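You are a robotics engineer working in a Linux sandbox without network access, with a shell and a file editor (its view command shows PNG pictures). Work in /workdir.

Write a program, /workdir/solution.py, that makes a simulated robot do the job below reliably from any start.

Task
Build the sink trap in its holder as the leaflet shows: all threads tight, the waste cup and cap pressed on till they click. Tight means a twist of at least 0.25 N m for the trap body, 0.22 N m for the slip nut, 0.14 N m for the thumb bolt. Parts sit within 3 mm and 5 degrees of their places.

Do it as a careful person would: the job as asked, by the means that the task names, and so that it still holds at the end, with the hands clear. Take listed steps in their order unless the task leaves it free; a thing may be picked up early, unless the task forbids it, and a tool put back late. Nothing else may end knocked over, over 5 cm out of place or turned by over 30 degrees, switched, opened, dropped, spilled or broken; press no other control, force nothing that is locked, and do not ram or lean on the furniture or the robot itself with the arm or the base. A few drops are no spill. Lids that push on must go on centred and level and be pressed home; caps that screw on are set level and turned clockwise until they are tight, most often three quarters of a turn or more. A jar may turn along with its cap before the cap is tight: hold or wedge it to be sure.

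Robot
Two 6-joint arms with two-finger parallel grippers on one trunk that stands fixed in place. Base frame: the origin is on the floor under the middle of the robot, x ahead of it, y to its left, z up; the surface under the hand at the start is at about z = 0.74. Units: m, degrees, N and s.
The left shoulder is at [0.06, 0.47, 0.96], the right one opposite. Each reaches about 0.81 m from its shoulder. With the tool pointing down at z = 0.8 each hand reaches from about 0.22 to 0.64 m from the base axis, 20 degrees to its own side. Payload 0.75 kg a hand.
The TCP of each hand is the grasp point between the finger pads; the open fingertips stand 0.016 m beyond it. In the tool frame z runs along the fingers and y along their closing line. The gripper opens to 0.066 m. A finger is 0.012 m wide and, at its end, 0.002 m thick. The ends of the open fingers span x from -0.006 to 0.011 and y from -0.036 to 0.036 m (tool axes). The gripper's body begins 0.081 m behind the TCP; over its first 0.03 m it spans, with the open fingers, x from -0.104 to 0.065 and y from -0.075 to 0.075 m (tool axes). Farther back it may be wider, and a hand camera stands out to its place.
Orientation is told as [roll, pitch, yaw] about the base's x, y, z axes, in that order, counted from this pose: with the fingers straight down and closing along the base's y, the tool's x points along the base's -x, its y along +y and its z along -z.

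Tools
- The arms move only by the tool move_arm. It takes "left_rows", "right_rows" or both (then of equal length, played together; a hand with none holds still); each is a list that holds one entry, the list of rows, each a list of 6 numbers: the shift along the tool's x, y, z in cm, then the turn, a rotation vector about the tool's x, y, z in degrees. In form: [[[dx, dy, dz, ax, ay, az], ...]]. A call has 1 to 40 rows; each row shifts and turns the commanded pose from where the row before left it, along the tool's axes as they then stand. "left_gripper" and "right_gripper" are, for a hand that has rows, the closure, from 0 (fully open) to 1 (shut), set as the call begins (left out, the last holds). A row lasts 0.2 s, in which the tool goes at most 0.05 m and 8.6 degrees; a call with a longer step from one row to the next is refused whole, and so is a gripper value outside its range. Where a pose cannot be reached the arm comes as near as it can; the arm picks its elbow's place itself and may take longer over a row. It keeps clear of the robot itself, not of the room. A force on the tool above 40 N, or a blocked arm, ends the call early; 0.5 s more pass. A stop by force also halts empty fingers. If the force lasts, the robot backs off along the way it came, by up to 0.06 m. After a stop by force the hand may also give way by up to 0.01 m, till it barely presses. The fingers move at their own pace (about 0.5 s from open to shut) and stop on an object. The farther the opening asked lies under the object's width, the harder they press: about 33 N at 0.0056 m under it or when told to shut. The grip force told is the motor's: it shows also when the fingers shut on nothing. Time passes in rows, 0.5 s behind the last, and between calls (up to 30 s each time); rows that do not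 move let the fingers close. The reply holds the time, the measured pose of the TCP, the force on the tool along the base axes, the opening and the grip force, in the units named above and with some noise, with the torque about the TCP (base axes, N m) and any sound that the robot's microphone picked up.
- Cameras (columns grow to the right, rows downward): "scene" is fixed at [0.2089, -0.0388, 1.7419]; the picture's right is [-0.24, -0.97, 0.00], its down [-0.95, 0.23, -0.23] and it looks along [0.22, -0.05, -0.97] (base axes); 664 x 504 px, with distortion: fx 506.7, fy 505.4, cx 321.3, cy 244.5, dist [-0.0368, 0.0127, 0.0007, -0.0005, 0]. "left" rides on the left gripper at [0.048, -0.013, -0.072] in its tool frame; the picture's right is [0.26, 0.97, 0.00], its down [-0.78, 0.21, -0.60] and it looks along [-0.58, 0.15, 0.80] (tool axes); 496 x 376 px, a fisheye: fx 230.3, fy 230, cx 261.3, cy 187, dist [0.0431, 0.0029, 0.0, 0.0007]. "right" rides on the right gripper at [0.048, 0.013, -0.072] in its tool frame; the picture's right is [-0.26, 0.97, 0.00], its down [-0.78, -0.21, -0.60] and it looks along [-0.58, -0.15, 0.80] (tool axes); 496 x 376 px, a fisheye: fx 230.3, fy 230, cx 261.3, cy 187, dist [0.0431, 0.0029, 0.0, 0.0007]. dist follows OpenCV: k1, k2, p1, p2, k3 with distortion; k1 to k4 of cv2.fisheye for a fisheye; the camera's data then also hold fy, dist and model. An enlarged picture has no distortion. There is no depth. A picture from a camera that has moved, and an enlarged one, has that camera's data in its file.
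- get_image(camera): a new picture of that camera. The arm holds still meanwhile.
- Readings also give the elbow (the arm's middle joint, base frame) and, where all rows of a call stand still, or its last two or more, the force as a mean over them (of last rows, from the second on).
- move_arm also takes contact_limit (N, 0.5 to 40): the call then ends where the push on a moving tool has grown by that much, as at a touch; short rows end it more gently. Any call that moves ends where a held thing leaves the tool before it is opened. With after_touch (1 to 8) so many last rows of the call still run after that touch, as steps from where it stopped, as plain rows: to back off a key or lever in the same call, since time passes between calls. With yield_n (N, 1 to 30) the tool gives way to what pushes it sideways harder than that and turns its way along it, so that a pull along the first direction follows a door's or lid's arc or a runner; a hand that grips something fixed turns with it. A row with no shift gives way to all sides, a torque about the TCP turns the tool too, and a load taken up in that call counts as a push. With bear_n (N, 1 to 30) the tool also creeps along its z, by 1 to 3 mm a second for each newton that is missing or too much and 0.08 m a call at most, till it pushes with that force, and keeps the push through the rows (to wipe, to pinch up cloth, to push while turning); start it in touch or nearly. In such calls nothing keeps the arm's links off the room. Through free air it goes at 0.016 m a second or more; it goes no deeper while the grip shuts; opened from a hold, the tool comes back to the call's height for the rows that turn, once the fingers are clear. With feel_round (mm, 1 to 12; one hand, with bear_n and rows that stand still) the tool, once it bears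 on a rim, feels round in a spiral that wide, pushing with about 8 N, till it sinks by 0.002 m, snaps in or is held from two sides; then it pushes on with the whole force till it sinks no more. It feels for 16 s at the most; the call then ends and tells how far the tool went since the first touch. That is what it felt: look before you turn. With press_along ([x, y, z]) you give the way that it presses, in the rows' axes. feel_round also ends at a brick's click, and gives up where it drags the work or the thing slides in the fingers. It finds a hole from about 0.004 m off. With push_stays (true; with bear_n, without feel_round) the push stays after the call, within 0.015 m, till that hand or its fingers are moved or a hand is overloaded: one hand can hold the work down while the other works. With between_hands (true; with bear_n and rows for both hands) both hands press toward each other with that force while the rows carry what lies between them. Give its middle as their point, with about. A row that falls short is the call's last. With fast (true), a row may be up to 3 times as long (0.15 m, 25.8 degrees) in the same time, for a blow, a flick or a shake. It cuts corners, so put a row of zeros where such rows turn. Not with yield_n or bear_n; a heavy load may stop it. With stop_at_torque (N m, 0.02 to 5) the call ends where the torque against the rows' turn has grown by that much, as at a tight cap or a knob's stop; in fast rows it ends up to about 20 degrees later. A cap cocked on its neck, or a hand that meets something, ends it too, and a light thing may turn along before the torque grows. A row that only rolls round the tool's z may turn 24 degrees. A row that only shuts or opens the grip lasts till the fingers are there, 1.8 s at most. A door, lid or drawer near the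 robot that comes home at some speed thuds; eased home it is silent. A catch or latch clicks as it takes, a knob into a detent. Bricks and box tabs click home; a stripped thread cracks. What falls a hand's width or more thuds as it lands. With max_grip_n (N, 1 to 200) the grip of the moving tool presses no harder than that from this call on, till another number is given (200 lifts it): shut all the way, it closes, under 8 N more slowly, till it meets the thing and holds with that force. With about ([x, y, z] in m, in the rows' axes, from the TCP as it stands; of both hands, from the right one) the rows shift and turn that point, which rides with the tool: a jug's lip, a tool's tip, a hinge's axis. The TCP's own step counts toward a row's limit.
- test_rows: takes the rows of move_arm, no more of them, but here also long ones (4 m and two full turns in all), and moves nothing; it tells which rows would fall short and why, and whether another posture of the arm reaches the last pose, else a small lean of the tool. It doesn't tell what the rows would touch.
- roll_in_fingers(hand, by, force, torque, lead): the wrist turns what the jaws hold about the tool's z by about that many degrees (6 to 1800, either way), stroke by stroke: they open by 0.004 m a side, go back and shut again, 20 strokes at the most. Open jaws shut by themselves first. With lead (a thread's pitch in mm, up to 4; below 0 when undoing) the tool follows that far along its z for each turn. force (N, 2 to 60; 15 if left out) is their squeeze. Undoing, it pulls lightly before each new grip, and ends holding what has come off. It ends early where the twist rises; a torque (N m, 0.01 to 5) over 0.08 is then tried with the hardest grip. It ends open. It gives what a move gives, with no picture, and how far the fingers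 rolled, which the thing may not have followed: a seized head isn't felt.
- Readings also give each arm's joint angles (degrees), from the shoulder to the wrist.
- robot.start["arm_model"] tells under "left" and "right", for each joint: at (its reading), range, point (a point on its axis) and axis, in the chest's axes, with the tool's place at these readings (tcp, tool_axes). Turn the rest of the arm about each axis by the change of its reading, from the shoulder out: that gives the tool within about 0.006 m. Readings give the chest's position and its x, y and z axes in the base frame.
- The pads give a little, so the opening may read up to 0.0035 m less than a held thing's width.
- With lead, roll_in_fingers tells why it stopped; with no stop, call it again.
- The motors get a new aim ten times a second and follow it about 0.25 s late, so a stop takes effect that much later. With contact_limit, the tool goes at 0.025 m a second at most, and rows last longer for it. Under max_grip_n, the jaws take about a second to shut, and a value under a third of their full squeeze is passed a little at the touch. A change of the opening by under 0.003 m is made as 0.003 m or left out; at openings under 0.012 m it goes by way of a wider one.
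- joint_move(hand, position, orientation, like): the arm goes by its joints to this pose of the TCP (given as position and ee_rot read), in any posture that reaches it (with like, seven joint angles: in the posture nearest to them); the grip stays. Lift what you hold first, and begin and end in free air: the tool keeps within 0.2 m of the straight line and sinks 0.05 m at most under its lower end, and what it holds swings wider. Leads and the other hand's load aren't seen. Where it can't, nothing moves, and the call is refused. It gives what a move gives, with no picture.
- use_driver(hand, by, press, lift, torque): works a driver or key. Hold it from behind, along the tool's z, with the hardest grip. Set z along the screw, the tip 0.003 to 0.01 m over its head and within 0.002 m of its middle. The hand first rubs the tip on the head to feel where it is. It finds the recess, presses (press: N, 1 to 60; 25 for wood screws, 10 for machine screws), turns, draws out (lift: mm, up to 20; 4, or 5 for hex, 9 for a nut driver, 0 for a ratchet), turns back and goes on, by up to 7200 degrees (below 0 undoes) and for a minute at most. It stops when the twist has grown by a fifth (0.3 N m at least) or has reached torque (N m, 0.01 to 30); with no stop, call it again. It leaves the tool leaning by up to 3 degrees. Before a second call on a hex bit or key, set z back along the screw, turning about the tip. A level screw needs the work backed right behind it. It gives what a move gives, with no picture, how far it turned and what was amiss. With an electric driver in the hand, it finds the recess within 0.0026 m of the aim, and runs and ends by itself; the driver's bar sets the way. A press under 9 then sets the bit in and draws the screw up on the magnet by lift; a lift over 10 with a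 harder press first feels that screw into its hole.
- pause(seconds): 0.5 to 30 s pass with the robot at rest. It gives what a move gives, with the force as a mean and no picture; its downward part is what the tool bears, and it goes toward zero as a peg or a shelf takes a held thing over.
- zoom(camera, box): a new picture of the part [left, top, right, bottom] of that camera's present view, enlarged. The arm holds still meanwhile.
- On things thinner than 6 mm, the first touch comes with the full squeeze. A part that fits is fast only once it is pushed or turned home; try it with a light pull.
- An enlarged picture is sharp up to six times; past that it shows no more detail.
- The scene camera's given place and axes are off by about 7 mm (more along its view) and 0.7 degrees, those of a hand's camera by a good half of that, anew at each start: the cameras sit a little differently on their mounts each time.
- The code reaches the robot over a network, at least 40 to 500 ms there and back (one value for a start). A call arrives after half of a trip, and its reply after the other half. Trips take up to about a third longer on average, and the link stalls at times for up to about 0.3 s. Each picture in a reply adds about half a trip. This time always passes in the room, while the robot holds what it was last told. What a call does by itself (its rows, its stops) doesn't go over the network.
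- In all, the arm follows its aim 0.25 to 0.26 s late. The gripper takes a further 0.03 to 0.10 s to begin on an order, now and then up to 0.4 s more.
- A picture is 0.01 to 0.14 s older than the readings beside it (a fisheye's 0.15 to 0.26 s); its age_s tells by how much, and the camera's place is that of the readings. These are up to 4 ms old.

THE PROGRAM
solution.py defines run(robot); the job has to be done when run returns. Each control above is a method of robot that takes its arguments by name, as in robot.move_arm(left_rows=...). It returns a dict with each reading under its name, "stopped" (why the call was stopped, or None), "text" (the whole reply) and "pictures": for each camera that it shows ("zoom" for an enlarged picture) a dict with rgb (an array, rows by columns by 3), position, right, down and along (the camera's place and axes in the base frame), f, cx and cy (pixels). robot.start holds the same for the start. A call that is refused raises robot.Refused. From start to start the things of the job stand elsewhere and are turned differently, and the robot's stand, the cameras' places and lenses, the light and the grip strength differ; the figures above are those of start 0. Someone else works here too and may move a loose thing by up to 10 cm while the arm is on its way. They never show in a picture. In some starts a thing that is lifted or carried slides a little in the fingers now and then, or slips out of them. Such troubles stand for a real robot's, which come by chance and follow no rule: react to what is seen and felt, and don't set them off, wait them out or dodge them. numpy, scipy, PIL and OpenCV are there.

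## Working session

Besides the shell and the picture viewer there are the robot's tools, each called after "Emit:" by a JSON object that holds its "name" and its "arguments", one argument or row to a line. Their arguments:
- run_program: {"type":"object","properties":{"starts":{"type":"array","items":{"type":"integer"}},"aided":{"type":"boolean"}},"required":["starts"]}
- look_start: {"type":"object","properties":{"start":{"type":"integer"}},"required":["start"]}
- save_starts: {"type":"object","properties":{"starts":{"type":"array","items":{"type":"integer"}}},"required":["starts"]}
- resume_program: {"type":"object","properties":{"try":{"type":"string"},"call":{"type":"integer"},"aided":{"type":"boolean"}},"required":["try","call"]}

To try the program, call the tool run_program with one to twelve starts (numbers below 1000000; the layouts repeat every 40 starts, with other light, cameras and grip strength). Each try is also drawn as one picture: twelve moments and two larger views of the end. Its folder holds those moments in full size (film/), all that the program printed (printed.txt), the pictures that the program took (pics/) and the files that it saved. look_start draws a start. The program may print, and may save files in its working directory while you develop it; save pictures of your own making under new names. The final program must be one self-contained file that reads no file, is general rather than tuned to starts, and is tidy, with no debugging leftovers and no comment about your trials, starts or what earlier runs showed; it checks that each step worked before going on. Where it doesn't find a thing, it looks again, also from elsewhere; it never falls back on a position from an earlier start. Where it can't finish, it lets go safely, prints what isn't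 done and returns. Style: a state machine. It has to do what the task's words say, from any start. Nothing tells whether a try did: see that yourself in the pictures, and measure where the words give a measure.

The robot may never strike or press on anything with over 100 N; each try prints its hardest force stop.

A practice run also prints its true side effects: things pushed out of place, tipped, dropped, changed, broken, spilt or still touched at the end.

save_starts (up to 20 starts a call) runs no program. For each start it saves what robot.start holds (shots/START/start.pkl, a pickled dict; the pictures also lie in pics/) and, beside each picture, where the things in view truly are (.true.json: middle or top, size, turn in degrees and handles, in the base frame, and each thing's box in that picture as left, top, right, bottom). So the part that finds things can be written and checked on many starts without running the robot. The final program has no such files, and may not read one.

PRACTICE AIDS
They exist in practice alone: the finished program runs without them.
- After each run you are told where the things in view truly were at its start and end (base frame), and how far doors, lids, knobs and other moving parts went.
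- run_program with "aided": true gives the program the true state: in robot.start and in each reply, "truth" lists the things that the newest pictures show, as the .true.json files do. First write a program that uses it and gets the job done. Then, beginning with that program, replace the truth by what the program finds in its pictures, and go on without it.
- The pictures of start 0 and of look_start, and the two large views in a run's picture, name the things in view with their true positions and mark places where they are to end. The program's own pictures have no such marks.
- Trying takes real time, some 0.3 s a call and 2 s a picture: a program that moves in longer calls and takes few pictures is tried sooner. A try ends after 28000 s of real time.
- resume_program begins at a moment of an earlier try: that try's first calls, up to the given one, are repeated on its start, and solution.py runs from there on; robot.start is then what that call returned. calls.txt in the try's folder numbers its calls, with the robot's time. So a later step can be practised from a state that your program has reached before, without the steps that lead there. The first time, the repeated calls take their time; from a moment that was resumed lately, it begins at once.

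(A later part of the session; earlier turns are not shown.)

```bash
cd /workdir && cat src/a_geometry.py src/b_shapes.py
```

```text
"""Builds the sink trap in its holder, part by part, in the order of the leaflet.

The scene camera finds the board and the loose parts. Each part is then picked and put in under
the eye of a hand camera: outline models are fitted to its pictures, which also tells where the
soft arm really is. The state machine in `Job` runs the steps and recovers from setbacks.

Lengths are metres and angles radians, except in the tables, which are in millimetres and degrees.
Poses are 4 x 4 matrices. A twist is a rotation vector followed by a translation.
"""
from dataclasses import dataclass
from functools import cached_property, partial

import cv2
import numpy as np

MM = 1e-3
DEG = np.pi / 180
UP = np.array([0.0, 0.0, 1.0])


class Setback(Exception):
    """A step did not go as planned."""


# ---------------------------------------------------------------------------------------- geometry

def shift(x=0.0, y=0.0, z=0.0):
    """A translation; array arguments give a stack of them."""
    offset = np.stack(np.broadcast_arrays(x, y, z), -1)
    pose = np.tile(np.eye(4), offset.shape[:-1] + (1, 1))
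    pose[..., :3, 3] = offset
    return pose


def rotation(axis, angle):
    """A turn about a coordinate axis; an array of angles gives a stack of them."""
    i, j = (axis + 1) % 3, (axis + 2) % 3
    pose = np.tile(np.eye(4), np.shape(angle) + (1, 1))
    pose[..., i, i] = pose[..., j, j] = np.cos(angle)
    pose[..., j, i] = np.sin(angle)
    pose[..., i, j] = -np.sin(angle)
    return pose


rx, ry, rz = (partial(rotation, axis) for axis in range(3))
inverse = np.linalg.inv


def norm(vectors):
    return np.linalg.norm(vectors, axis=-1)


def unit(vectors):
    return vectors / (norm(vectors)[..., None] + 1e-12)


def wrap(angle):
    return (angle + np.pi) % (2 * np.pi) - np.pi


def circle(count):
    return np.arange(count) * 2 * np.pi / count


def apply(pose, points):
    """Points (or one point) carried by a pose (or by a stack of poses)."""
    if np.ndim(points) == 1:
        return pose[..., :3, :3] @ points + pose[..., :3, 3]
    return points @ np.swapaxes(pose[..., :3, :3], -1, -2) + pose[..., None, :3, 3]


def twisted(pose, twist, pivot=None):
    """The pose turned about the pivot (its own origin by default) and then shifted."""
    pivot = pose[:3, 3] if pivot is None else pivot
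    motion = np.eye(4)
    motion[:3, :3] = cv2.Rodrigues(np.array(twist[:3], float))[0]
    motion[:3, 3] = pivot - motion[:3, :3] @ pivot + twist[3:]
    return motion @ pose


def twist_between(start, end):
    turn = end[:3, :3] @ start[:3, :3].T
    axis = np.array([turn[2, 1] - turn[1, 2], turn[0, 2] - turn[2, 0], turn[1, 0] - turn[0, 1]]) / 2
    return np.r_[unit(axis) * np.arctan2(norm(axis), (np.trace(turn) - 1) / 2), end[:3, 3] - start[:3, 3]]


def lever(arm):
    """Carries a twist over to a point that lies `arm` from its pivot."""
    matrix = np.eye(6)
    matrix[3:, :3] = np.cross(np.eye(3), arm).T
    return matrix


def yaw_of(pose):
    return np.arctan2(pose[1, 0] - pose[0, 1], pose[0, 0] + pose[1, 1])


def tilt_of(pose):
    return np.arccos(np.clip(pose[..., 2, 2], -1, 1))


def raised(pose, height):
    return shift(z=height) @ pose


# -------------------------------------------------------------------------------------- kinematics

SHOULDERS = {"left": np.array([0.06, 0.47, 0.9601]), "right": np.array([0.06, -0.47, 0.9601])}
JOINT_SIGNS = {"left": np.array([-1, 1, 1, -1, 1, -1]), "right": np.ones(6)}
JOINT_AXES = (2, 1, 1, 0, 1, 0)
ELBOW_OFFSET, UPPER_ARM, FOREARM, HAND = 0.05955, 0.3, 0.3, 0.1998
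LINK_MASSES = np.array([0.0, 0.79, 0.32, 0.41, 0.115, 0.6])
LINK_CENTRES = np.array([(0, 0, 0), (20, 0, 260), (105, 0, 0), (-49, 7, 0), (47, 0, 11), (110, 0, 15)]) * MM
POINTING_DOWN = ry(np.pi)
FLANGE = shift(x=HAND) @ ry(np.pi / 2)
PAD = np.array([3.6, 0.0, 12.0]) * MM  # the point between the fingertips that holds a part


def link_frames(side, joints):
    """The frames of the six links, each with its origin on its joint's axis."""
    q = np.moveaxis(joints, -1, 0)
    frames = [shift(*SHOULDERS[side]) @ rz(q[0])]
    for step in (ry(q[1]), shift(ELBOW_OFFSET, 0, UPPER_ARM) @ ry(q[2] - np.pi / 2),
                 shift(x=FOREARM) @ rx(q[3]), ry(q[4]), rx(q[5])):
        frames.append(frames[-1] @ step)
    return frames


def forward(side, joints):
    return link_frames(side, joints)[-1] @ FLANGE


def backward(side, tool):
    """Joint angles with the elbow up and the wrist bent down; NaN where the pose is out of reach."""
    wrist = tool[..., :3, 3] - HAND * tool[..., :3, 2] - SHOULDERS[side]
    reach, upper = norm(wrist), np.hypot(ELBOW_OFFSET, UPPER_ARM)
    crank = np.arctan2(ELBOW_OFFSET, UPPER_ARM)
    with np.errstate(invalid="ignore"):
        lift = np.arccos((upper ** 2 + reach ** 2 - FOREARM ** 2) / (2 * upper * reach))
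        elbow = np.arccos((reach ** 2 - upper ** 2 - FOREARM ** 2) / (2 * upper * FOREARM)) + crank
    waist = np.arctan2(wrist[..., 1], wrist[..., 0])
    shoulder = np.arctan2(norm(wrist[..., :2]), wrist[..., 2]) - lift - crank
    m = ry(np.pi / 2 - shoulder - elbow) @ rz(-waist) @ tool @ ry(-np.pi / 2)
    return np.stack([waist, shoulder, elbow, np.arctan2(m[..., 1, 0], -m[..., 2, 0]),
                     np.arccos(np.clip(m[..., 0, 0], -1, 1)), np.arctan2(m[..., 0, 1], m[..., 0, 2])], -1)


def jacobian(side, joints, point):
    """The twist of the hand about a point for a unit turn of each joint."""
    frames = link_frames(side, joints)
    axes = np.array([frame[:3, axis] for frame, axis in zip(frames, JOINT_AXES)])
    return np.c_[axes, np.cross(axes, point - np.array(frames)[:, :3, 3])].T


def gravity_torques(side, joints):
    frames = link_frames(side, joints)
    moments = [mass * apply(frame, centre) for frame, centre, mass in zip(frames, LINK_CENTRES, LINK_MASSES)]
    torques = [(np.cross(sum(moments[j:]) - LINK_MASSES[j:].sum() * frame[..., :3, 3], -9.81 * UP)
                * frame[..., :3, axis]).sum(-1) for j, (frame, axis) in enumerate(zip(frames, JOINT_AXES))]
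    return np.stack(torques, -1)


def strain(joints):
    """How awkward a posture is: 0 if easy, infinite if stretched, singular or near a joint's end."""
    waist, shoulder, elbow, roll, bend, spin = np.moveaxis(np.asarray(joints) / DEG, -1, 0)
    allowed = ((abs(waist) < 120) & (shoulder > -70) & (shoulder < 66) & (elbow > 28) & (elbow < 165)
               & (abs(roll) < 162) & (bend > 17) & (bend < 118) & (abs(spin) < 163))
    excess = [(62 - elbow) / 14, (32 - bend) / 10, (abs(roll) - 90) / 50, (abs(spin) - 130) / 40]
    return np.where(allowed, (np.maximum(excess, 0) ** 2).sum(0), np.inf)


def hand_pose(heading, pitch, flip=0.0):
    """The tool with its pad at the origin, leaning by `pitch` to point along `heading`.

    The hand camera rides on the low side, or on the high side with a flip of half a turn.
    """
    return rz(heading) @ ry(-pitch) @ POINTING_DOWN @ rz(flip) @ shift(*-PAD)


# ------------------------------------------------------------------------------------------ shapes

def rim(radius, z, ripple=0.0, count=72):
    """Points and tangents of a level circle, with twelve flutes if it has a ripple."""
    angle = circle(count) + np.pi / count
    phase = (angle * 6 / np.pi) % 1 - 0.5
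    out = np.c_[np.cos(angle), np.sin(angle), 0 * angle]
    points = out * (radius + ripple * (4 * abs(phase) - 1))[:, None] + z * UP
    return points, unit(np.cross(UP, out) * radius + out * (ripple * np.sign(phase) * 24 / np.pi)[:, None])


def frame_line(x0, x1, y0, y1, radius, z, count):
    """Points and tangents of a level rectangle with round corners."""
    centres = [(x1 - radius, y1 - radius, z), (x0 + radius, y1 - radius, z),
               (x0 + radius, y0 + radius, z), (x1 - radius, y0 + radius, z)]
    points, outs = [], []
    for k, centre in enumerate(centres):
        angle = (k + np.r_[0.17, 0.5, 0.83, np.ones(count)]) * np.pi / 2
        along = np.r_[0, 0, 0, (np.arange(count) + 0.5) / count]
        outs.append(np.c_[np.cos(angle), np.sin(angle), 0 * angle])
        points.append(centre + radius * outs[-1] + np.outer(along, np.subtract(centres[(k + 1) % 4], centre)))
    return np.vstack(points), np.cross(UP, np.vstack(outs))


def square(half, radius, z, count):
    return frame_line(-half, half, -half, half, radius, z, count)


def convex_faces(corners):
    """The planes (normal, distance) that bound the convex hull of a few points."""
    corners = np.array(corners, float)
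    a, b, c = corners[np.indices((len(corners),) * 3).reshape(3, -1)]
    normals = unit(np.cross(b - a, c - a))
    planes = np.c_[normals, (normals * a).sum(1)]
    outer = (norm(normals) > 0.5) & ((corners @ normals.T).max(0) < planes[:, 3] + 1e-6)
    return np.unique(planes[outer].round(4), axis=0)


class Shape:
    """A rigid model in millimetres: the edges that show in a picture and the solids behind them.

    lines: (points, tangents) of sharp edges; flanks: (radius, z0, z1) of round walls seen in profile;
    tubes: (bore, radius, z0, z1); boxes: (x0, x1, y0, y1, z0, z1); hulls: planes; kids: (pose, Shape).
    """

    def __init__(self, lines=(), flanks=(), tubes=(), boxes=(), hulls=(), kids=()):
        self.points = np.vstack([np.zeros((0, 3))] + [points for points, _ in lines]) * MM
        self.tangents = np.vstack([np.zeros((0, 3))] + [tangents for _, tangents in lines])
        self.labels = np.repeat(np.arange(len(lines)), [len(points) for points, _ in lines])
        self.flanks = np.reshape(flanks, (-1, 3)) * MM
        self.tubes = np.reshape(tubes, (-1, 4)) * MM
        self.boxes = np.reshape(boxes, (-1, 3, 2)) * MM
        self.hulls = [planes * (1, 1, 1, MM) for planes in hulls]
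        self.hulls += [np.c_[np.r_[-np.eye(3), np.eye(3)], np.r_[-box[:, 0], box[:, 1]]] for box in self.boxes]
        self.kids = kids

    @cached_property
    def skin(self):
        """Points all over the round solids."""
        rings = [rim(radius, z, count=36)[0] for _, radius, z0, z1 in self.tubes
                 for z in np.linspace(z0, z1, 2 + int((z1 - z0) / (6 * MM)))]
        return np.vstack(rings + [apply(pose, kid.skin) for pose, kid in self.kids])

    @cached_property
    def core(self):
        """A few points within the walls: wherever they show in a picture, the part's colour does."""
        return np.vstack([rim((bore + radius) / 2, (z0 + z1) / 2, count=12)[0] for bore, radius, z0, z1 in self.tubes])

    @cached_property
    def bounds(self):
        corners = np.vstack([self.skin if len(self.tubes) else np.zeros((0, 3)), *self.boxes.transpose(0, 2, 1)])
        return corners.min(0), corners.max(0)

    def edges(self, eye):
        """Points, tangents and line labels of all the edges, for a camera at `eye`."""
        points, tangents, labels = [self.points], [self.tangents], [self.labels]
        for radius, z0, z1 in self.flanks:
            heights = np.linspace(z0, z1, max(3, round((z1 - z0) / (1.5 * MM))))
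            for side in (1, -1):
                angle = np.arctan2(eye[1], eye[0]) + side * np.arccos(radius / max(radius, norm(eye[:2])))
                points.append(np.outer(heights, UP) + (radius * np.cos(angle), radius * np.sin(angle), 0))
                tangents.append(np.tile(UP, (len(heights), 1)))
                labels.append(np.full(len(heights), 20 + len(labels)))
        for pose, kid in self.kids:
            kid_points, kid_tangents, kid_labels = kid.edges(apply(inverse(pose), eye))
            points.append(apply(pose, kid_points))
            tangents.append(kid_tangents @ pose[:3, :3].T)
            labels.append(kid_labels + 40)
        return np.vstack(points), np.vstack(tangents), np.concatenate(labels)

    def hides(self, points, eye, inset=0.25 * MM):
        """Which of the points lie behind a solid, seen from `eye`."""
        rays = eye - points + 1e-9
        bore, radius, z0, z1 = self.tubes.T[:, :, None]
        ends = np.sort([(z0 + inset - points[:, 2]) / rays[:, 2], (z1 - inset - points[:, 2]) / rays[:, 2]], 0)
        enter, leave = np.maximum(ends[0], 0), np.minimum(ends[1], 1)
        a, b, c = ((u[:, :2] * v[:, :2]).sum(1) for u, v in ((rays, rays), (rays, points), (points, points)))
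        nearest, first, last = ((a * t + 2 * b) * t + c for t in (np.clip(-b / a, enter, leave), enter, leave))
        hidden = ((enter < leave) & (nearest < (radius - inset) ** 2)
                  & (np.maximum(first, last) > (bore + inset) ** 2)).any(0)
        for planes in self.hulls:
            slope = planes[:, :3] @ rays.T + 1e-12
            cross = (planes[:, 3:] - inset - planes[:, :3] @ points.T) / slope
            hidden |= np.where(slope < 0, cross, 0).max(0, initial=0) < np.where(slope > 0, cross, 1).min(0, initial=1)
        for pose, kid in self.kids:
            hidden |= kid.hides(apply(inverse(pose), points), apply(inverse(pose), eye), inset)
        return hidden

    def distance(self, points):
        """Signed distance of the points from the solids."""
        x, y, z = points.T
        radial = np.hypot(x, y)
        gaps = [(np.maximum(radial - radius, bore - radial), np.maximum(z0 - z, z - z1))
                for bore, radius, z0, z1 in self.tubes]
        gaps += [[np.maximum(low - v, v - high) for v, (low, high) in zip((x, y, z), box)] for box in self.boxes]
        distances = [np.sqrt((np.maximum(gap, 0) ** 2).sum(0)) + np.minimum(np.max(gap, 0), 0) for gap in gaps]
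        return np.min(distances + [kid.distance(apply(inverse(pose), points)) for pose, kid in self.kids], 0)


@dataclass(eq=False)
class Thing:
    name: str
    shape: Shape
    pose: np.ndarray


def rims(*sizes):
    return [rim(*size) for size in sizes]


TABLE_TOP = 0.74
BOARD_TOP = TABLE_TOP + 8 * MM
BOARD_OUTLINE = (-175, 105, -265, 265)  # about the holder's place on it
RING_STANDS = ((-45, 125), (-45, -125))
BOARD = Shape(
    lines=[frame_line(*BOARD_OUTLINE, 15, z, 150) for z in (0, -7)],
    boxes=[(-174, 104, -264, 264, -8, 0)])
BOARD_FITTINGS = Shape(boxes=[(-137, -121, -58, -42, 0, 14)] + [
    (x - dx, x + dx, y - dy, y + dy, 0, 7.5) for x, y in RING_STANDS for dx, dy in ((31, 3), (3, 31))])
HOLDER = Shape(
    lines=[square(65, 6, 9.8, 50), square(30.5, 10, 28.1, 20), square(30.5, 10, 9.8, 20),
           square(24.5, 3, 28.1, 16), square(22.7, 1, 9.8, 16)],
    boxes=[(-64.5, 64.5, -64.5, 64.5, 0, 9.8), (22.7, 30.5, -28, 28, 9.8, 26), (-30.5, -22.7, -28, 28, 9.8, 26),
           (-28, 28, 22.7, 30.5, 9.8, 26), (-28, 28, -30.5, -22.7, 9.8, 26)])
TABLE = Shape(boxes=[(-500, 600, -900, 900, -200, -8)])
ROBOT_STAND = Shape(boxes=[(-300, 200, -700, 700, 600, 830), (-50, 170, 380, 560, 830, 1010),
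                           (-50, 170, -560, -380, 830, 1010)])
LEAFLET_ZONE = Shape(boxes=[(0, 200, -270, 320, -100, 305)])
LEAFLET_PLACE = shift(118 * MM, 0, -8 * MM) @ ry(29 * DEG)

SEDIMENT_CUP = Shape(
    lines=rims((21, 56), (22.65, 56), (28, 22.2, 0.5), (28, 44, 0.5)) + [square(21.3, 4, 0, 12)],
    flanks=[(24, 45.5, 53.5), (28.35, 23, 42.5)],
    tubes=[(21, 27.5, 22.2, 44), (21, 24, 44, 55), (21, 22.65, 55, 56), (0, 21, 0, 22.2)],
    boxes=[(-21.3, 21.3, -19.3, 19.3, 0, 22.2), (-19.3, 19.3, -21.3, 21.3, 0, 22.2)])
SEALING_RING = Shape(lines=rims((24.5, 0), (24.5, 3.8), (28.5, 0), (28.5, 3.8)), tubes=[(24.5, 28.5, 0, 3.8)])
OUTLET = Shape(lines=rims((15.3, 57.8), (13, 57.8)), flanks=[(15.3, 30.5, 55.5)], tubes=[(13, 15.3, 26, 57.8)])
TRAP_BODY = Shape(
    lines=rims((28.5, 0), (25.3, 0), (28.5, 53.5), (26.5, 55.5), (19, 68), (16.3, 68)),
    flanks=[(28.5, 1.5, 52.5), (20, 57.5, 65.5)],
    tubes=[(25.3, 28.5, 0, 53.5), (16.3, 26.5, 52, 55.5), (16.3, 20, 55.5, 67), (16.3, 19, 67, 68)],
    kids=[(shift(z=36 * MM) @ ry(np.pi / 2), OUTLET)])
DIP_TUBE = Shape(
    lines=rims((12.9, 0), (14.6, 0), (16, 1.5), (16, 93.5), (14.6, 95), (12.9, 95)),
    flanks=[(16, 2.5, 92.5)],
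    tubes=[(12.9, 16, 1.5, 93.5), (12.9, 14.6, 0, 95)])
RED_WASHER = Shape(lines=rims((17.2, 0), (17.2, 7), (20, 0), (20, 7)), tubes=[(17.2, 20, 0, 7)])
SLIP_NUT = Shape(
    lines=rims((24.1, 0, 0.5), (24.1, 20, 0.5), (16.1, 20, 0.25), (20.5, 0)),
    flanks=[(24.45, 1.5, 18.5)],
    tubes=[(20.5, 23.6, 0, 20), (16.35, 21, 17, 20)])
WASTE_CUP = Shape(
    lines=rims((19.8, 0), (28.5, 15.2), (28.5, 38), (22.6, 41), (20.5, 41)),
    flanks=[(19.8, 1.5, 12.5), (28.5, 15.5, 36.5)],
    tubes=[(16, 19.8, 0, 15.2), (20.5, 28.5, 15.2, 38), (20.5, 22.6, 38, 41), (0, 22, 15, 18)])
STRAINER = Shape(
    lines=rims((30, 17), (18.3, 17), (30, 15), (19, 0)),
    flanks=[(19, 1.5, 13.5)],
    tubes=[(18.3, 30, 15, 17), (18.3, 19, 0, 15), (0, 19, 0, 2)])
THUMB_BOLT = Shape(
    lines=[rim(*size, count=32) for size in ((9.6, 12), (9.6, 40), (8, 42), (2, 0))],
    flanks=[(9.6, 12.5, 38.5), (2.9, 2.5, 9.5)],
    tubes=[(0, 9.6, 12, 40), (0, 8, 40, 42), (0, 2.9, 1, 12)])
WASTE_CAP = Shape(
    lines=rims((21, 0), (21, 11.2)),
    flanks=[(21, 1.5, 8.5)],
    tubes=[(0, 21, 0, 11.2), (0, 15, 11.2, 12.5), (0, 6, 12.5, 13.8)])

FINGER_FACES = convex_faces([
    (-1, 0, 16), (8, 0, 16), (-1, 3, 16), (8, 3, 16), (-24.5, 6.5, -48), (31.5, 6.5, -48), (-7, 13.4, -12),
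    (14.3, 13.4, -12), (-14, 27, -40), (21, 27, -40), (-20, 7, -81), (27, 7, -81), (-18, 26, -81), (25, 26, -81)])


def gripper_shape(width):
    finger = FINGER_FACES + np.outer(FINGER_FACES[:, 1] * width / 2 / MM + 1, (0, 0, 0, 1))
    return Shape(hulls=[finger, finger * (1, -1, 1, 1)], boxes=[(-22, 24, -75, 75, -115, -81)])


# Balls (x, y, z, radius) that stand in for the hand when paths are checked; the fingertips come first.
FINGER_BALLS = np.array([
    (-1, 0.5, 16, 0), (8, 0.5, 16, 0), (-1, 3, 16, 0), (8, 3, 16, 0), (-1, 4.5, 5, 3.5), (8, 4.5, 5, 3.5),
    (-3.5, 7.5, -7, 5.5), (11, 7.5, -7, 5.5), (-7, 12, -23, 8.5), (14, 12, -23, 8.5),
    (-11, 18, -43, 13), (18, 18, -43, 13), (-8, 19, -66, 15), (15, 19, -66, 15)]) * MM
PALM_BALLS = np.array(
    [(x, y, -97, 26) for x in (-8, 10) for y in (-58, -20, 20, 58)]
    + [(x, y, z, 26) for x in (-88, -52) for y in (-10, 10) for z in (-96, -124)]
    + [(50, y, z, 22) for y in (-16, 16) for z in (-78, -102)]
    + [(0, 0, z, 46) for z in (-140, -175, -210)]) * MM
TIP_COUNT = 8


def hand_balls(width):
    finger = FINGER_BALLS + (0, width / 2, 0, 0)
    return np.vstack([np.stack([finger, finger * (1, -1, 1, 1)], 1).reshape(-1, 4), PALM_BALLS])


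def arm_balls(side, joints, riding):
    """Centres and radii of the balls that ride on the tool and of those along the arm's links."""
    frames = link_frames(side, joints)
    along = np.linspace(0.15, 1, 6)[:, None]
    centres = [apply(frames[-1] @ FLANGE, riding[:, :3]), apply(frames[2], (1 - along) * (FOREARM, 0, 0)),
               apply(frames[1], along[2:] * (ELBOW_OFFSET, 0, UPPER_ARM))]
    return np.concatenate(centres, -2), np.r_[riding[:, 3], np.full(10, 50 * MM)]
```

```bash
cd /workdir && cat src/c_vision.py
```

```text
# ------------------------------------------------------------------------------------------ vision

RANDOM = np.random.default_rng(0)
EDGE_BINS = 8


class View:
    """A picture without distortion, and the pose of the camera that took it."""

    def __init__(self, rgb, focal, centre, pose):
        self.rgb = np.ascontiguousarray(rgb)
        self.focal, self.centre, self.pose = focal, np.array(centre, float), pose
        self.size = np.array(self.rgb.shape[1::-1])

    @classmethod
    def of(cls, picture):
        left, _, right = np.linalg.svd(np.array([picture[axis] for axis in ("right", "down", "along")]).T)
        pose = shift(*picture["position"])
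        pose[:3, :3] = left @ right
        return cls(picture["rgb"], picture["f"], (picture["cx"], picture["cy"]), pose)

    @property
    def eye(self):
        return self.pose[:3, 3]

    @property
    def projection(self):
        """Turns a direction in the base frame into homogeneous pixels."""
        lens = np.array([[self.focal, 0, self.centre[0]], [0, self.focal, self.centre[1]], [0, 0, 1]])
        return lens @ self.pose[:3, :3].T

    def pixels(self, points):
        """Where the points show; those behind the camera come to lie far outside the picture."""
        image = (points - self.eye) @ self.projection.T
        return np.where(image[..., 2:] > 5 * MM, image[..., :2] / np.maximum(image[..., 2:], 5 * MM), -1e4)

    def shows(self, pixels, border=5):
        return ((pixels > border) & (pixels < self.size - border)).all(-1)

    def on_level(self, pixels, z):
        rays = np.c_[pixels, np.ones(len(pixels))] @ inverse(self.projection).T
        return self.eye + rays * (z - self.eye[2]) / rays[:, 2:]

    def normals(self, points, tangents):
        along = unit(self.pixels(points + 0.1 * MM * tangents) - self.pixels(points))
        return np.c_[along[:, 1], -along[:, 0]]

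    def motion(self, points, pivot):
        """How the points move in the picture for each component of a twist about the pivot."""
        axes = self.pose[:3, :3].T
        local = (points - self.eye) @ axes.T
        depth = np.maximum(local[:, 2, None, None], 5 * MM)
        slide = self.focal * (axes[:2] - local[:, :2, None] / depth * axes[2]) / depth
        return np.concatenate([np.cross((points - pivot)[:, None], slide), slide], 2)

    @cached_property
    def colours(self):
        return self.rgb.astype(np.float32)

    def profiles(self, pixels, normals, offsets):
        """The colours along short lines across an edge, averaged along it."""
        lines = pixels[:, None] + offsets[:, None] * normals[:, None]
        along = normals[:, None, ::-1] * (-1, 1)
        return sum(cv2.remap(self.colours, (lines + step * along).astype(np.float32), None, cv2.INTER_CUBIC,
                             borderMode=cv2.BORDER_REPLICATE) for step in range(-2, 3)) / 5

    def edges_near(self, pixels, normals, reach):
        """Offsets and strengths of the four clearest edges within `reach` pixels along each normal."""
        offsets = np.arange(-reach - 1, reach + 1.01, 0.5)
        profiles = self.profiles(pixels, normals, offsets)
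        slope = norm(profiles[:, 3:] - profiles[:, :-3]) / 1.5
        before, here, after = slope[:, :-2], slope[:, 1:-1], slope[:, 2:]
        strength = np.where((here > before) & (here >= after), here, 0)
        place = offsets[1:-4] + 0.75 + 0.25 * (before - after) / np.minimum(before - 2 * here + after, -1e-6)
        best = np.argsort(-strength, 1)[:, :4]
        return np.take_along_axis(place, best, 1), np.take_along_axis(strength, best, 1)

    @cached_property
    def masks(self):
        """Which pixels may show a thing of each colour."""
        red, green, blue = np.log(cv2.GaussianBlur(self.colours, (0, 0), 1.0).transpose(2, 0, 1) + 6)
        bright = np.maximum(np.maximum(red, green), blue)
        masks = {"blue": blue - red > 0.3, "red": red - green > 0.6,
                 "gold": (green - blue > 0.5) & (red - green < 0.6),
                 "black": bright < np.percentile(bright[::8, ::8], 80) - 0.75}
        masks["pale"] = ~(masks["blue"] | masks["red"] | masks["gold"])
        return masks

    @cached_property
    def edge_map(self):
        """The edge pixels, and the direction across the edge at every pixel."""
        smooth = cv2.GaussianBlur(self.colours, (0, 0), 1.0)
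        dx, dy = cv2.Sobel(smooth, cv2.CV_32F, 1, 0), cv2.Sobel(smooth, cv2.CV_32F, 0, 1)
        xx, yy, xy = (np.einsum("ijk,ijk->ij", a, b) for a, b in ((dx, dx), (dy, dy), (dx, dy)))
        angle, strength = np.arctan2(2 * xy, xx - yy) / 2, np.sqrt(xx + yy)
        slopes = [(strength * component(angle)).astype(np.int16) for component in (np.cos, np.sin)]
        return cv2.Canny(*slopes, 20, 36, L2gradient=True) > 0, angle

    @cached_property
    def edge_distances(self):
        """For each of a few directions, how far every pixel is from an edge that runs that way."""
        edges, angle = self.edge_map
        maps = []
        for direction in circle(EDGE_BINS) / 2:
            free = np.ones(edges.shape, np.uint8)
            free[edges] = abs(np.cos(angle[edges] - direction)) < 0.94
            maps.append(np.minimum(cv2.distanceTransform(free, cv2.DIST_L2, 3) * 4, 255).astype(np.uint8))
        return np.array(maps)

    def index(self, pixels):
        """Places of pixels (points, 2, ...) in the flattened picture."""
        whole = np.rint(pixels).astype(np.int32)
        return whole[:, 1] * np.int32(self.size[0]) + whole[:, 0]

    def closeness(self, indices, normals, tolerance):
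        """Over points (rows), the sum of: 1 on a matching edge, falling to 0 at `tolerance` pixels off."""
        bins = np.rint(np.arctan2(normals[:, 1], normals[:, 0]) / np.pi * EDGE_BINS).astype(np.int32) % EDGE_BINS
        distances = self.edge_distances.take(indices + bins[:, None] * np.int32(self.size.prod()), mode="clip")
        limit = np.uint8(min(4 * tolerance, 255))
        return len(normals) - np.minimum(distances, limit).sum(0, np.int32) / limit


def hidden(points, eye, things):
    mask = np.zeros(len(points), bool)
    for thing in things:
        back = inverse(thing.pose)
        mask[~mask] = thing.shape.hides(apply(back, points[~mask]), apply(back, eye))
    return mask


def outline(view, things, blockers, spacing):
    """Points and tangents of the things' edges that show in the view, and the index of their owners."""
    found = []
    for index, thing in enumerate(things):
        points, tangents, labels = thing.shape.edges(apply(inverse(thing.pose), view.eye))
        points = apply(thing.pose, points)
        pixels = view.pixels(points)
        keep = np.flatnonzero(view.shows(pixels))
        cells = (pixels[keep] // spacing).astype(int) @ (1, 1000) + labels[keep] * 1000 ** 2
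        keep = keep[np.unique(cells, return_index=True)[1]]
        found.append((points[keep], tangents[keep] @ thing.pose[:3, :3].T, np.full(len(keep), index)))
    points, tangents, owners = (np.concatenate(column) for column in zip(*found))
    keep = ~hidden(points, view.eye, [*things, *blockers])
    return points[keep], tangents[keep], owners[keep]


@dataclass
class Freedom:
    """A way in which some things may be off together: by the twist root @ (unit normal) about the pivot."""
    things: list
    pivot: np.ndarray
    root: np.ndarray

    @classmethod
    def within(cls, things, frame, degrees, millimetres):
        """Standard deviations about and along the axes of a frame."""
        sigmas = np.r_[np.broadcast_to(degrees, 3) * DEG, np.broadcast_to(millimetres, 3) * MM]
        return cls(things, frame[:3, 3], np.kron(np.eye(2), frame[:3, :3]) * sigmas)


class Fit:
    """Lays the outlines of things on the edges of a view, moving them within their freedoms.

    Earlier freedoms carry the later ones along. The things keep their poses; see `placed`.
    """

    def __init__(self, view, things, blockers, freedoms):
        self.view, self.things, self.blockers, self.freedoms = view, things, blockers, freedoms
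        self.state = np.zeros((len(freedoms), 6))
        self.spread = np.eye(self.state.size)
        self.owners, self.weights = np.zeros(0, int), np.zeros(0)

    def motion(self, thing, among=slice(None)):
        motion = np.eye(4)
        for freedom, state in list(zip(self.freedoms, self.state))[among][::-1]:
            if thing in freedom.things:
                motion = twisted(motion, freedom.root @ state, freedom.pivot)
        return motion

    def placed(self, thing, among=slice(None)):
        return self.motion(thing, among) @ thing.pose

    def sample(self, spacing):
        """Picks the edge points that show at present; they are kept in their owners' own frames."""
        things, blockers = ([Thing(t.name, t.shape, self.placed(t)) for t in group]
                            for group in (self.things, self.blockers))
        points, tangents, self.owners = outline(self.view, things, blockers, spacing)
        back = inverse(np.array([thing.pose for thing in things]))[self.owners]
        self.samples = back @ np.stack([np.c_[points, np.ones(len(points))], np.c_[tangents, 0 * self.owners]], 2)

    def project(self):
        """Pixels and normals of the samples, and how they move with the state of each freedom."""
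        poses = np.array([self.placed(thing) for thing in self.things])
        points, tangents = (poses[self.owners, :3] @ self.samples).transpose(2, 0, 1)
        motions = []
        for k, freedom in enumerate(self.freedoms):
            pivot = apply(self.motion(freedom.things[0], slice(k + 1)), freedom.pivot)
            moved = np.array([thing in freedom.things for thing in self.things])[self.owners]
            motions.append(self.view.motion(points, pivot) @ freedom.root * moved[:, None, None])
        return self.view.pixels(points), self.view.normals(points, tangents), motions

    def hunt(self, k, rounds=7, spacing=11, scale=1.0):
        """A coarse random search over one freedom that narrows round by round."""
        for step in range(rounds):
            if step % 3 == 0:
                self.sample(spacing)
            pixels, normals, motions = self.project()
            moved = np.flatnonzero(motions[k].any((1, 2)))
            if len(moved) < 4:
                return
            trials = RANDOM.standard_normal((1200, 6), np.float32) * np.float32(scale) * self.freedoms[k].root.any(0)
            trials[0] = 0
            motion = motions[k][moved].astype(np.float32)
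            tolerance = max(2.5, 0.5 * scale * np.median(norm(motion)))
            spots = pixels[moved, :, None].astype(np.float32) + motion @ trials.T
            score = self.view.closeness(self.view.index(spots), normals[moved], tolerance)
            self.state[k] += trials[np.argsort(norm(self.state[k] + trials) ** 2 / 2 - score)[:8]].mean(0)
            scale *= 0.65

    def refine(self, spacing=4):
        """Least squares on the nearby edges, each weighted by how clear and how near it is."""
        self.sample(spacing)
        self.weights = np.zeros(len(self.owners))
        if not len(self.owners):
            return self
        for reach, sigma in ((5, 2.0), (3, 1.0), (3, 0.6)):
            pixels, normals, motions = self.project()
            slopes = np.einsum("nk,nkj->nj", normals, np.concatenate(motions, 2))
            offsets, strength = self.view.edges_near(pixels, normals, reach)
            clear = np.maximum(strength - 1, 0) / (strength + 4)
            step, gain = np.zeros(self.state.size), 1 / (6 * sigma ** 2)
            for _ in range(6):
                match = clear * np.exp(-((offsets - (slopes @ step)[:, None]) / sigma) ** 2 / 2)
                match /= match.sum(1, keepdims=True) + 0.1
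                self.weights = match.sum(1)
                self.spread = inverse(gain * (slopes.T * self.weights) @ slopes + np.eye(len(step)))
                step = self.spread @ (gain * slopes.T @ (match * offsets).sum(1) - self.state.ravel())
            self.state += step.reshape(-1, 6)
        return self

    def quality(self, things=None):
        """The share of the (given) things' outlines that lies on edges; 0 if hardly any is in view."""
        chosen = np.array([things is None or thing in things for thing in self.things])[self.owners]
        return self.weights[chosen].sum() / max(chosen.sum(), 20)


def finger_mount(view, mount, width):
    """The hand camera's true pose in the tool frame, from the fingers' straight edges; None if unseen."""
    lines = [((-0.86, 0, 16), (-24.5, 6.56, -48), np.linspace(0.04, 0.6, 16), -1),
             ((8, 3.04, 16), (14.3, 13.36, -12), np.linspace(0.06, 0.8, 12), 1),
             ((8, 0, 16), (-0.86, 0, 16), np.linspace(0.25, 0.75, 3), -1)]
    points, tangents = [], []
    for side in (1, -1):
        for start, end, along, bright_side in lines:
            start, end = (np.array([start, end]) * MM + (0, width / 2, 0)) * (1, side, 1)
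            points += list(start + np.outer(along, end - start))
            tangents += [unit(end - start) * side * bright_side] * len(along)
    points, tangents = np.array(points), np.array(tangents)
    prior = np.diag(1 / np.r_[[0.3 * DEG] * 3, [4 * MM] * 3] ** 2)
    view.pose, total = mount, np.zeros(6)
    for reach in (40, 25, 15, 8, 4, 3):
        normals, offsets = view.normals(points, tangents), np.arange(-reach - 2, reach + 2.01, 0.25)
        light = np.log(np.maximum(view.profiles(view.pixels(points), normals, offsets).max(2), 0) + 30)
        rise = light[:, 12:] - light[:, :-12]
        found, seen = offsets[6:-6][rise.argmax(1)], rise.max(1) > 0.2
        slopes, step = -np.einsum("nk,nkj->nj", normals, view.motion(points, view.eye)), np.zeros(6)
        for _ in range(8):
            weighted = slopes.T * seen / (1 + ((found - slopes @ step) * 5 / reach) ** 2)
            step = np.linalg.solve(weighted @ slopes + prior, weighted @ found - prior @ total)
        view.pose, total = twisted(view.pose, step), total + step
    return view.pose if np.mean(seen & (abs(found) < 1)) > 0.7 else None
```

```bash
cd /workdir && cat src/d_arm.py src/e_parts.py
```

```text
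# -------------------------------------------------------------------------------------------- arms

FULL_OPENING = 0.066
JOINT_STIFFNESS = np.array([145, 190, 270, 30, 130, 15])  # N m per radian of lag behind the aim
# Each joint lags behind its aim by: a bias, a share of its gravity torque, and friction the way it moves.
LAG_GUESS = DEG * np.array([(0, 0, 0.14), (-0.4, -0.125, 1.02), (-0.15, 0, 0.38),
                            (-0.05, -0.3, 0.17), (-0.1, -0.1, 0.14), (0, 0, 0.12)])
LAG_DOUBT = DEG * np.array([(0.15, 0, 0.02), (0.3, 0.03, 0.05), (0.2, 0.03, 0.04),
                            (0.2, 0.3, 0.03), (0.2, 0.2, 0.03), (0.2, 0, 0.03)])
LAG_NOISE = DEG * np.array([0.08, 0.13, 0.2, 0.25, 0.15, 0.3])
# The hand is off from its readings by: joint offsets, a twist of the whole scene, and a local rest.
SCENE_PIVOT = np.array([0.5, -0.05, BOARD_TOP])
OFFSET_DOUBT = np.r_[DEG * np.array([1, 1.5, 2, 3, 2.5, 2.5]), DEG * np.array([0.1, 0.1, 0.6]),
                     MM * np.array([10, 10, 2]), [0.4 * DEG] * 3, [1.5 * MM] * 3]
HAND_BOX = (70, 0, 450, 260)
FINGER_BOX = (130, 80, 390, 300)


class Link:
    """The calls to the robot, with its newest readings and the sounds that it reported."""

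    def __init__(self, robot):
        self.robot, self.readings, self.sounds = robot, robot.start, []

    def call(self, control, **arguments):
        try:
            reply = getattr(self.robot, control)(**arguments)
        except self.robot.Refused as refusal:
            raise Setback(f"{control} was refused: {refusal}") from None
        if "left_position" in reply:
            self.readings = reply
        self.sounds += [line for line in reply["text"].splitlines() if line.startswith("heard")]
        return reply

    def zoom(self, camera, box):
        return View.of(self.call("zoom", camera=camera, box=[float(edge) for edge in box])["pictures"]["zoom"])


class Arm:
    """One soft arm. It learns how far its joints lag, and from pictures where its hand truly is."""

    def __init__(self, link, side):
        self.link, self.side = link, side
        self.aim = self.joints
        self.lag_model = LAG_GUESS.copy()
        self.lag_spread = np.array([np.diag(doubt ** 2) for doubt in LAG_DOUBT])
        self.offsets = np.zeros(18)
        self.offset_spread = np.diag(OFFSET_DOUBT ** 2)
        self.last_seen_at = self.joints
        self.mount = inverse(self.told_pose) @ View.of(link.robot.start["pictures"][side]).pose
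        self.load = None  # the Thing in the hand, with its pose in the tool frame

    # What the readings say

    def reading(self, name):
        return self.link.readings[f"{self.side}_{name}"]

    @property
    def width(self):
        return self.reading("width")

    @property
    def told_pose(self):
        roll, pitch, yaw = np.radians(self.reading("ee_rot"))
        return shift(*self.reading("position")) @ rz(yaw) @ ry(pitch) @ rx(roll) @ POINTING_DOWN

    @property
    def joints(self):
        """The joint readings, with the digits that rounding took restored from the told pose."""
        coarse = np.radians(np.delete(self.reading("joint angles"), 2)) * JOINT_SIGNS[self.side]
        rest = np.nan_to_num(wrap(backward(self.side, self.told_pose) - coarse))
        return coarse + np.clip(rest, -0.06 * DEG, 0.06 * DEG)

    @property
    def twist_felt(self):
        """The torque on the hand about the upright through its pad."""
        arm = self.told_pose[:3, :3] @ PAD
        return (self.reading("ft_torque") - np.cross(arm, self.reading("ft_force")))[2]

    # Where the hand truly is

    def corrections(self):
        """The joint offsets, the turn and the shift that the true tool has beyond them."""
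        joints, scene, local = self.offsets.reshape(3, 6)
        return joints, twisted(np.eye(4), scene, SCENE_PIVOT), twisted(np.eye(4), local * (1, 1, 1, 0, 0, 0)), local[3:]

    @property
    def tool(self):
        joints, scene, turn, move = self.corrections()
        pose = forward(self.side, self.joints + joints)
        return scene @ shift(*(pose[:3, 3] + move)) @ turn @ shift(*-pose[:3, 3]) @ pose

    @property
    def pad(self):
        return apply(self.tool, PAD)

    def solve(self, tools):
        """The joint readings at which the tool truly has these poses."""
        joints, scene, turn, move = self.corrections()
        poses = inverse(scene) @ tools
        poses[..., :3, :3] = turn[:3, :3].T @ poses[..., :3, :3]
        poses[..., :3, 3] -= move
        return backward(self.side, poses) - joints

    def camera_doubt(self):
        """How the camera's pose hangs on the offsets, whose spread grows with the way since the last look."""
        way = abs(self.joints - self.last_seen_at)
        self.last_seen_at = self.joints
        drift = np.r_[(0.006 * way) ** 2, np.zeros(6), OFFSET_DOUBT[12:] ** 2 * min(1.0, 0.05 + way.sum() / 2)]
        self.offset_spread += np.diag(drift)
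        eye = (self.tool @ self.mount)[:3, 3]
        slopes = np.c_[jacobian(self.side, self.joints + self.offsets[:6], eye),
                       lever(eye - SCENE_PIVOT), lever(eye - self.tool[:3, 3])]
        return slopes, slopes @ self.offset_spread @ slopes.T

    def correct(self, camera, spread, slopes, doubt):
        """Kalman update with the camera pose that a picture gave and the spread that it left."""
        gain = self.offset_spread @ slopes.T @ inverse(doubt)
        self.offsets += gain @ twist_between(self.tool @ self.mount, camera)
        self.offset_spread -= gain @ (doubt - spread) @ gain.T
        self.offsets[12:] += twist_between(self.tool, camera @ inverse(self.mount))

    def calibrate(self):
        mount = finger_mount(self.link.zoom(self.side, FINGER_BOX), self.mount, self.width)
        if mount is not None:
            self.mount = mount
        return mount is not None

    def picture(self):
        view = self.link.zoom(self.side, HAND_BOX)
        view.pose = self.tool @ self.mount
        return view

    def gripper(self):
        return Thing("gripper", gripper_shape(self.width), self.tool)

    def carried(self):
        return Thing(self.load.name, self.load.shape, self.tool @ self.load.pose)

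    def riding_balls(self, width=None):
        balls = hand_balls(self.width if width is None else width)
        if self.load is None:
            return balls
        skin = apply(self.load.pose, self.load.shape.skin[::7])
        return np.vstack([balls, np.c_[skin, np.zeros(len(skin))]])

    # Motion

    def lag_terms(self, joints, ways):
        return np.stack(np.broadcast_arrays(1.0, gravity_torques(self.side, joints), ways), -1)

    def aim_for(self, joints, ways=0.0):
        """What to command so that the joints come to these angles, moving the given ways."""
        return joints + (self.lag_terms(joints, ways) * self.lag_model).sum(-1)

    def learn_lag(self, terms, lag, usable):
        for j in np.flatnonzero(usable):
            spread = self.lag_spread[j]
            variance = terms[j] @ spread @ terms[j] + LAG_NOISE[j] ** 2
            gain, limit = spread @ terms[j] / variance, 2 * np.sqrt(variance)
            self.lag_model[j] += gain * np.clip(lag[j] - terms[j] @ self.lag_model[j], -limit, limit)
            spread -= np.outer(gain, terms[j] @ spread)

    def jump(self, joints):
        """Goes by the robot's own joint move, after which its commanded pose is known again."""
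        aim = self.aim_for(joints)
        pose = forward(self.side, aim)
        turn = pose @ POINTING_DOWN
        angles = np.arctan2(turn[2, 1], turn[2, 2]), -np.arcsin(turn[2, 0]), np.arctan2(turn[1, 0], turn[0, 0])
        self.aim = self.aim_for(self.joints)
        reply = self.link.call(
            "joint_move", hand=self.side, position=pose[:3, 3].tolist(), orientation=np.degrees(angles).tolist(),
            like=np.insert(np.degrees(aim * JOINT_SIGNS[self.side]), 2, 0).tolist())
        if reply["stopped"]:
            self.aim = self.aim_for(self.joints)
            raise Setback(f"the {self.side} arm was stopped: {reply['stopped']}")
        self.aim = aim

    def rows_through(self, aims):
        poses = forward(self.side, np.vstack([self.aim, aims]))
        steps = inverse(poses[:-1]) @ poses[1:]
        return np.array([twist_between(np.eye(4), step) for step in steps])[:, (3, 4, 5, 0, 1, 2)] * np.repeat(
            (100, 1 / DEG), 3)

    def send(self, aims, opening=None, force=None):
        """Commands joint aims, one row each unless a step is too long. Opening and force set the grip."""
        rows = self.rows_through(aims)
        counts = np.ceil(np.maximum(norm(rows[:, :3]) / 4.6, norm(rows[:, 3:]) / 8.25) + 1e-6).astype(int)
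        knots = np.vstack([self.aim, aims])
        aims = np.vstack([np.linspace(a, b, count + 1)[1:] for a, b, count in zip(knots, knots[1:], counts)])
        options = {} if opening is None else {f"{self.side}_gripper": float(np.clip(1 - opening / FULL_OPENING, 0, 1))}
        if force is not None:
            options["max_grip_n"] = force
        for first in range(0, len(aims), 40):
            batch = aims[first:first + 40]
            options[f"{self.side}_rows"] = [self.rows_through(batch).round(5).tolist()]
            reply = self.link.call("move_arm", **options)
            self.aim = batch[-1]
            if reply["stopped"] or "out of reach" in reply["text"]:
                self.jump(self.joints)
                raise Setback(f"the {self.side} arm was stopped: {reply['stopped'] or 'out of reach'}")

    def follow(self, path, free=True, wrench=None, **grip):
        """Runs along a joint path. A free move teaches the lag; a wrench is kept up all the way."""
        start = self.joints
        steps = np.diff(path, axis=0, prepend=start[None])
        if not (np.isfinite(path).all() and path[:, 4].min() > 9 * DEG and abs(steps).max() < 45 * DEG
                and abs(path[:, (3, 5)]).max() < 173 * DEG):
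            raise Setback(f"the {self.side} arm cannot follow its path")
        ways, end = np.clip(steps / (0.05 * DEG), -1, 1), path[-1]
        aims = self.aim_for(path, ways)
        if wrench is None:
            self.send([*aims, aims[-1], aims[-1], self.aim_for(end)], **grip)
        else:
            aims += [self.give_for(joints, wrench) for joints in path]
            self.send([*aims, aims[-1]], **grip)
        self.lag_spread[:, 0, 0] += (0.01 * DEG) ** 2 + (0.003 * (end - start)) ** 2
        if free and wrench is None:
            one_way = np.cumprod(steps[::-1] * ways[-1] > 0, 0)
            moved = (((self.joints - start) * ways[-1] > 0.03 * DEG) | (abs(end - self.joints) > 0.1 * DEG)
                     | (abs((steps[::-1] * one_way).sum(0)) > DEG))
            self.learn_lag(self.lag_terms(end, ways[-1]), aims[-1] - self.joints, moved & (abs(ways[-1]) == 1))

    def give_for(self, joints, wrench):
        """How much farther to aim so that the pad exerts this torque and force."""
        return jacobian(self.side, joints, apply(forward(self.side, joints), PAD)).T @ wrench / JOINT_STIFFNESS

    def travel(self, stops, **grip):
        """Goes in straight joint lines through the stops, easing in and out."""
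        stops = np.vstack([self.joints, stops])
        marks = np.r_[0, np.cumsum(abs(np.diff(stops, axis=0)).max(1) + 1e-6)]
        count = int(marks[-1] / (5 * DEG)) + 3
        along = marks[-1] * (1 - np.cos(np.pi * np.arange(1, count + 1) / count)) / 2
        along = np.union1d(along, marks[1:-1])
        self.follow(np.array([np.interp(along, marks, angles) for angles in stops.T]).T, **grip)

    def glide(self, goal, step=8 * MM, **options):
        """Moves the tool in a straight line."""
        start = self.tool
        twist = twist_between(start, goal)
        count = int(max(norm(twist[3:]) / step, norm(twist[:3]) / (4 * DEG))) + 1
        self.follow(self.solve(np.array([twisted(start, twist * (k + 1) / count) for k in range(count)])), **options)

    def miss(self, goal):
        """How far the hand is from a pose: the pad's distance, with the turn counted at a finger's length."""
        return max(norm(self.pad - apply(goal, PAD)), norm(twist_between(self.tool, goal)[:3]) * 0.06)

    def settle(self, goal, tolerance, tries=5, **options):
        """Repeats a move until the sticking joints have come close enough."""
        for _ in range(tries):
            if self.miss(goal) < tolerance:
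                break
            self.glide(goal, **options)

    def squeeze(self, opening, force=200, rows=4):
        self.send([self.aim] * rows, opening=opening, force=force)

    def push_down(self, force, rows=3):
        """Presses straight down with about this force and keeps pressing."""
        aim = self.aim_for(self.joints) + self.give_for(self.joints, np.r_[0, 0, 0, -force * UP])
        self.send([*np.linspace(self.aim, aim, 4)[1:], *[aim] * rows])

    def let_go(self, opening):
        """Takes the push off and opens the fingers."""
        self.send([self.aim_for(self.joints)] * 3, opening=opening, force=200)


# ------------------------------------------------------------------------------------------- parts

FROM_THE_TOP = (8, 20, 28, 36, 44, 52, 60, 68)  # angles between the fingers and the part's axis
FROM_THE_SIDE = (80, 90, 100)
FROM_THE_FOOT = (112, 124, 136, 148)
OUTLET_DOWN = (76.4, -76.4)  # the rolls at which the trap body lies steady on its side


@dataclass(frozen=True)
class Grip:
    """The pad's height on the part's axis, the width that the fingers read there, and how they may come."""
    height: float
    width: float
    pitches: tuple = FROM_THE_TOP
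    aside: float = 0.0

    @property
    def opening(self):
        return min((self.width + (14 if self.aside else 18)) * MM, FULL_OPENING)

    def holds(self, width):
        return abs(width - self.width * MM) < min(3.5, 0.7 * self.width) * MM

    def tool(self, heading, pitch, flip=0.0):
        """The tool's pose in the part's frame."""
        return rz(heading) @ shift(0, self.aside * MM, self.height * MM) @ hand_pose(0.0, pitch, flip)


@dataclass(frozen=True)
class Part:
    """One step of the leaflet. Heights are those of the part's foot above the board."""
    name: str
    shape: Shape
    colour: str
    joining: str  # set down, dropped over a neck, pressed or screwed
    mouth: float  # where it first meets the trap on its way down
    entry: float  # how far down it goes without force
    seat: float  # where it ends
    grips: tuple
    sides: int = 0  # in how many turns about its axis it is alike; 0 if round
    reversible: bool = False
    lying: tuple = ()  # the rolls at which it can lie on its side
    stands: bool = True
    turns: float = 0.0
    tight: float = 0.0  # N m
    steadied: bool = False  # whether the other hand must keep the part below from turning along

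    @property
    def height(self):
        return self.shape.bounds[1][2]

    def middle(self, pose):
        return pose @ shift(z=self.height / 2)

    def upended(self, pose):
        return pose @ shift(z=self.height) @ rx(np.pi)


WALL_GRIPS = (Grip(6, 2.4, aside=26.5), Grip(6, 2.4, aside=-26.5))
STEPS = (
    Part("sediment cup", SEDIMENT_CUP, "pale", "set", 28, 10, 10,
         (Grip(52.2, 47), Grip(30, 55, FROM_THE_SIDE + FROM_THE_FOOT)), sides=4),
    Part("lower sealing ring", SEALING_RING, "black", "drop", 66, 67, 54, WALL_GRIPS, reversible=True),
    Part("trap body", TRAP_BODY, "pale", "screw", 66, 66, 58,
         (Grip(64.2, 38.5), Grip(5, 55.5, FROM_THE_SIDE + FROM_THE_FOOT)), sides=1,
         lying=OUTLET_DOWN, turns=3.03, tight=0.25),
    Part("dip tube", DIP_TUBE, "pale", "set", 126, 91, 91,
         (Grip(82, 31), Grip(47.5, 31, FROM_THE_SIDE)), reversible=True, lying=(0,)),
    Part("red washer", RED_WASHER, "red", "set", 186, 126, 126, (Grip(7.5, 39),), reversible=True),
    Part("slip nut", SLIP_NUT, "pale", "screw", 186, 125, 117,
         (Grip(12.7, 47.6), Grip(7.3, 47.6, FROM_THE_FOOT)), turns=3.23, tight=0.22),
    Part("waste cup", WASTE_CUP, "pale", "press", 186, 175, 171.5,
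         (Grip(30.7, 55.3), Grip(26, 55.3, FROM_THE_SIDE + FROM_THE_FOOT))),
    Part("upper sealing ring", SEALING_RING, "black", "drop", 212.5, 213.5, 209.4, WALL_GRIPS, reversible=True),
    Part("waste strainer", STRAINER, "pale", "set", 212.5, 199, 199, (Grip(17.7, 58),)),
    Part("thumb bolt", THUMB_BOLT, "gold", "screw", 203, 194, 191,
         (Grip(36.7, 18.5), Grip(26, 18.5, FROM_THE_SIDE + FROM_THE_FOOT)),
         lying=(0,), stands=False, turns=3.4, tight=0.14, steadied=True),
    Part("waste cap", WASTE_CAP, "pale", "press", 233, 226, 224, (Grip(9.2, 41),)),
)
PARTS = {part.name: part for part in STEPS}


class World:
    """Where the board, the holder, the parts that are in the trap and the loose ones are believed to be."""

    def __init__(self):
        self.board = Thing("board", BOARD, np.eye(4))
        self.holder = Thing("holder", HOLDER, np.eye(4))
        self.trap = []
        self.levels = {}  # the height above the board of each part in the trap
        self.loose = {}

    def ground(self):
        return [Thing("table", TABLE, self.board.pose), self.board]

    def fittings(self):
        return Thing("fittings", BOARD_FITTINGS, self.board.pose)

    def leaflet(self):
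        return Thing("leaflet", LEAFLET_ZONE, self.board.pose @ LEAFLET_PLACE)

    def obstacles(self, but=None):
        things = [Thing("stand", ROBOT_STAND, np.eye(4)), self.holder, *self.trap, *self.loose.values()]
        return [thing for thing in things if thing.name != but]

    def ground_level(self, points, inset=0.0):
        """The height of what lies under each point: the table, the board, its fittings or the holder."""
        level = np.full(len(points), TABLE_TOP)
        for thing in (self.board, self.fittings(), self.holder):
            x, y, _ = apply(inverse(thing.pose), points).T
            for (x0, x1), (y0, y1), (_, top) in thing.shape.boxes:
                over = (x > x0 + inset) & (x < x1 - inset) & (y > y0 + inset) & (y < y1 - inset)
                level[over] = np.maximum(level[over], BOARD_TOP + top)
        return level

    def rested(self, part, pose, level_within=4):
        """The pose made level if it nearly is, and lowered or raised till the part touches the ground."""
        middle = part.middle(pose)[:3, 3]
        if middle[2] > BOARD_TOP + 58 * MM:
            return pose
        lean = tilt_of(pose) - np.round(tilt_of(pose) / (np.pi / 2)) * np.pi / 2
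        if abs(lean) < level_within * DEG:
            pose = twisted(pose, np.r_[unit(np.cross(pose[:3, 2], UP)) * lean, 0, 0, 0], middle)
        skin = apply(pose, part.shape.skin)
        return raised(pose, (self.ground_level(skin, inset=0.5 * MM) - skin[:, 2]).max())

    def axis(self):
        """The trap's axis at the board's level, as its highest rigid part gives it, turned like the holder."""
        rigid = [thing for thing in self.trap if not PARTS[thing.name].reversible or thing.shape is DIP_TUBE]
        if not rigid:
            return self.holder.pose
        top = max(rigid, key=lambda thing: self.levels[thing.name] + PARTS[thing.name].height)
        return top.pose @ shift(z=-self.levels[top.name]) @ rz(yaw_of(self.holder.pose) - yaw_of(top.pose))

    def put_in_trap(self, part, level, yaw):
        self.take_from_trap(part)
        axis = self.axis()
        self.trap.append(Thing(part.name, part.shape, axis @ shift(z=level) @ rz(yaw - yaw_of(axis))))
        self.levels[part.name] = level

    def take_from_trap(self, part):
        self.trap = [thing for thing in self.trap if thing.name != part.name]

    def in_trap(self, part):
        return next((thing for thing in self.trap if thing.name == part.name), None)

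    def straighten(self):
        """Stands the trap upright on its foot, as it does when left alone."""
        if self.trap:
            foot = np.clip(apply(inverse(self.holder.pose), self.trap[0].pose[:3, 3]), -1.5 * MM, 1.5 * MM)
            x, y, _ = apply(self.holder.pose, foot)
            for thing in self.trap:
                thing.pose = shift(x, y, BOARD_TOP + self.levels[thing.name]) @ rz(yaw_of(thing.pose))
```

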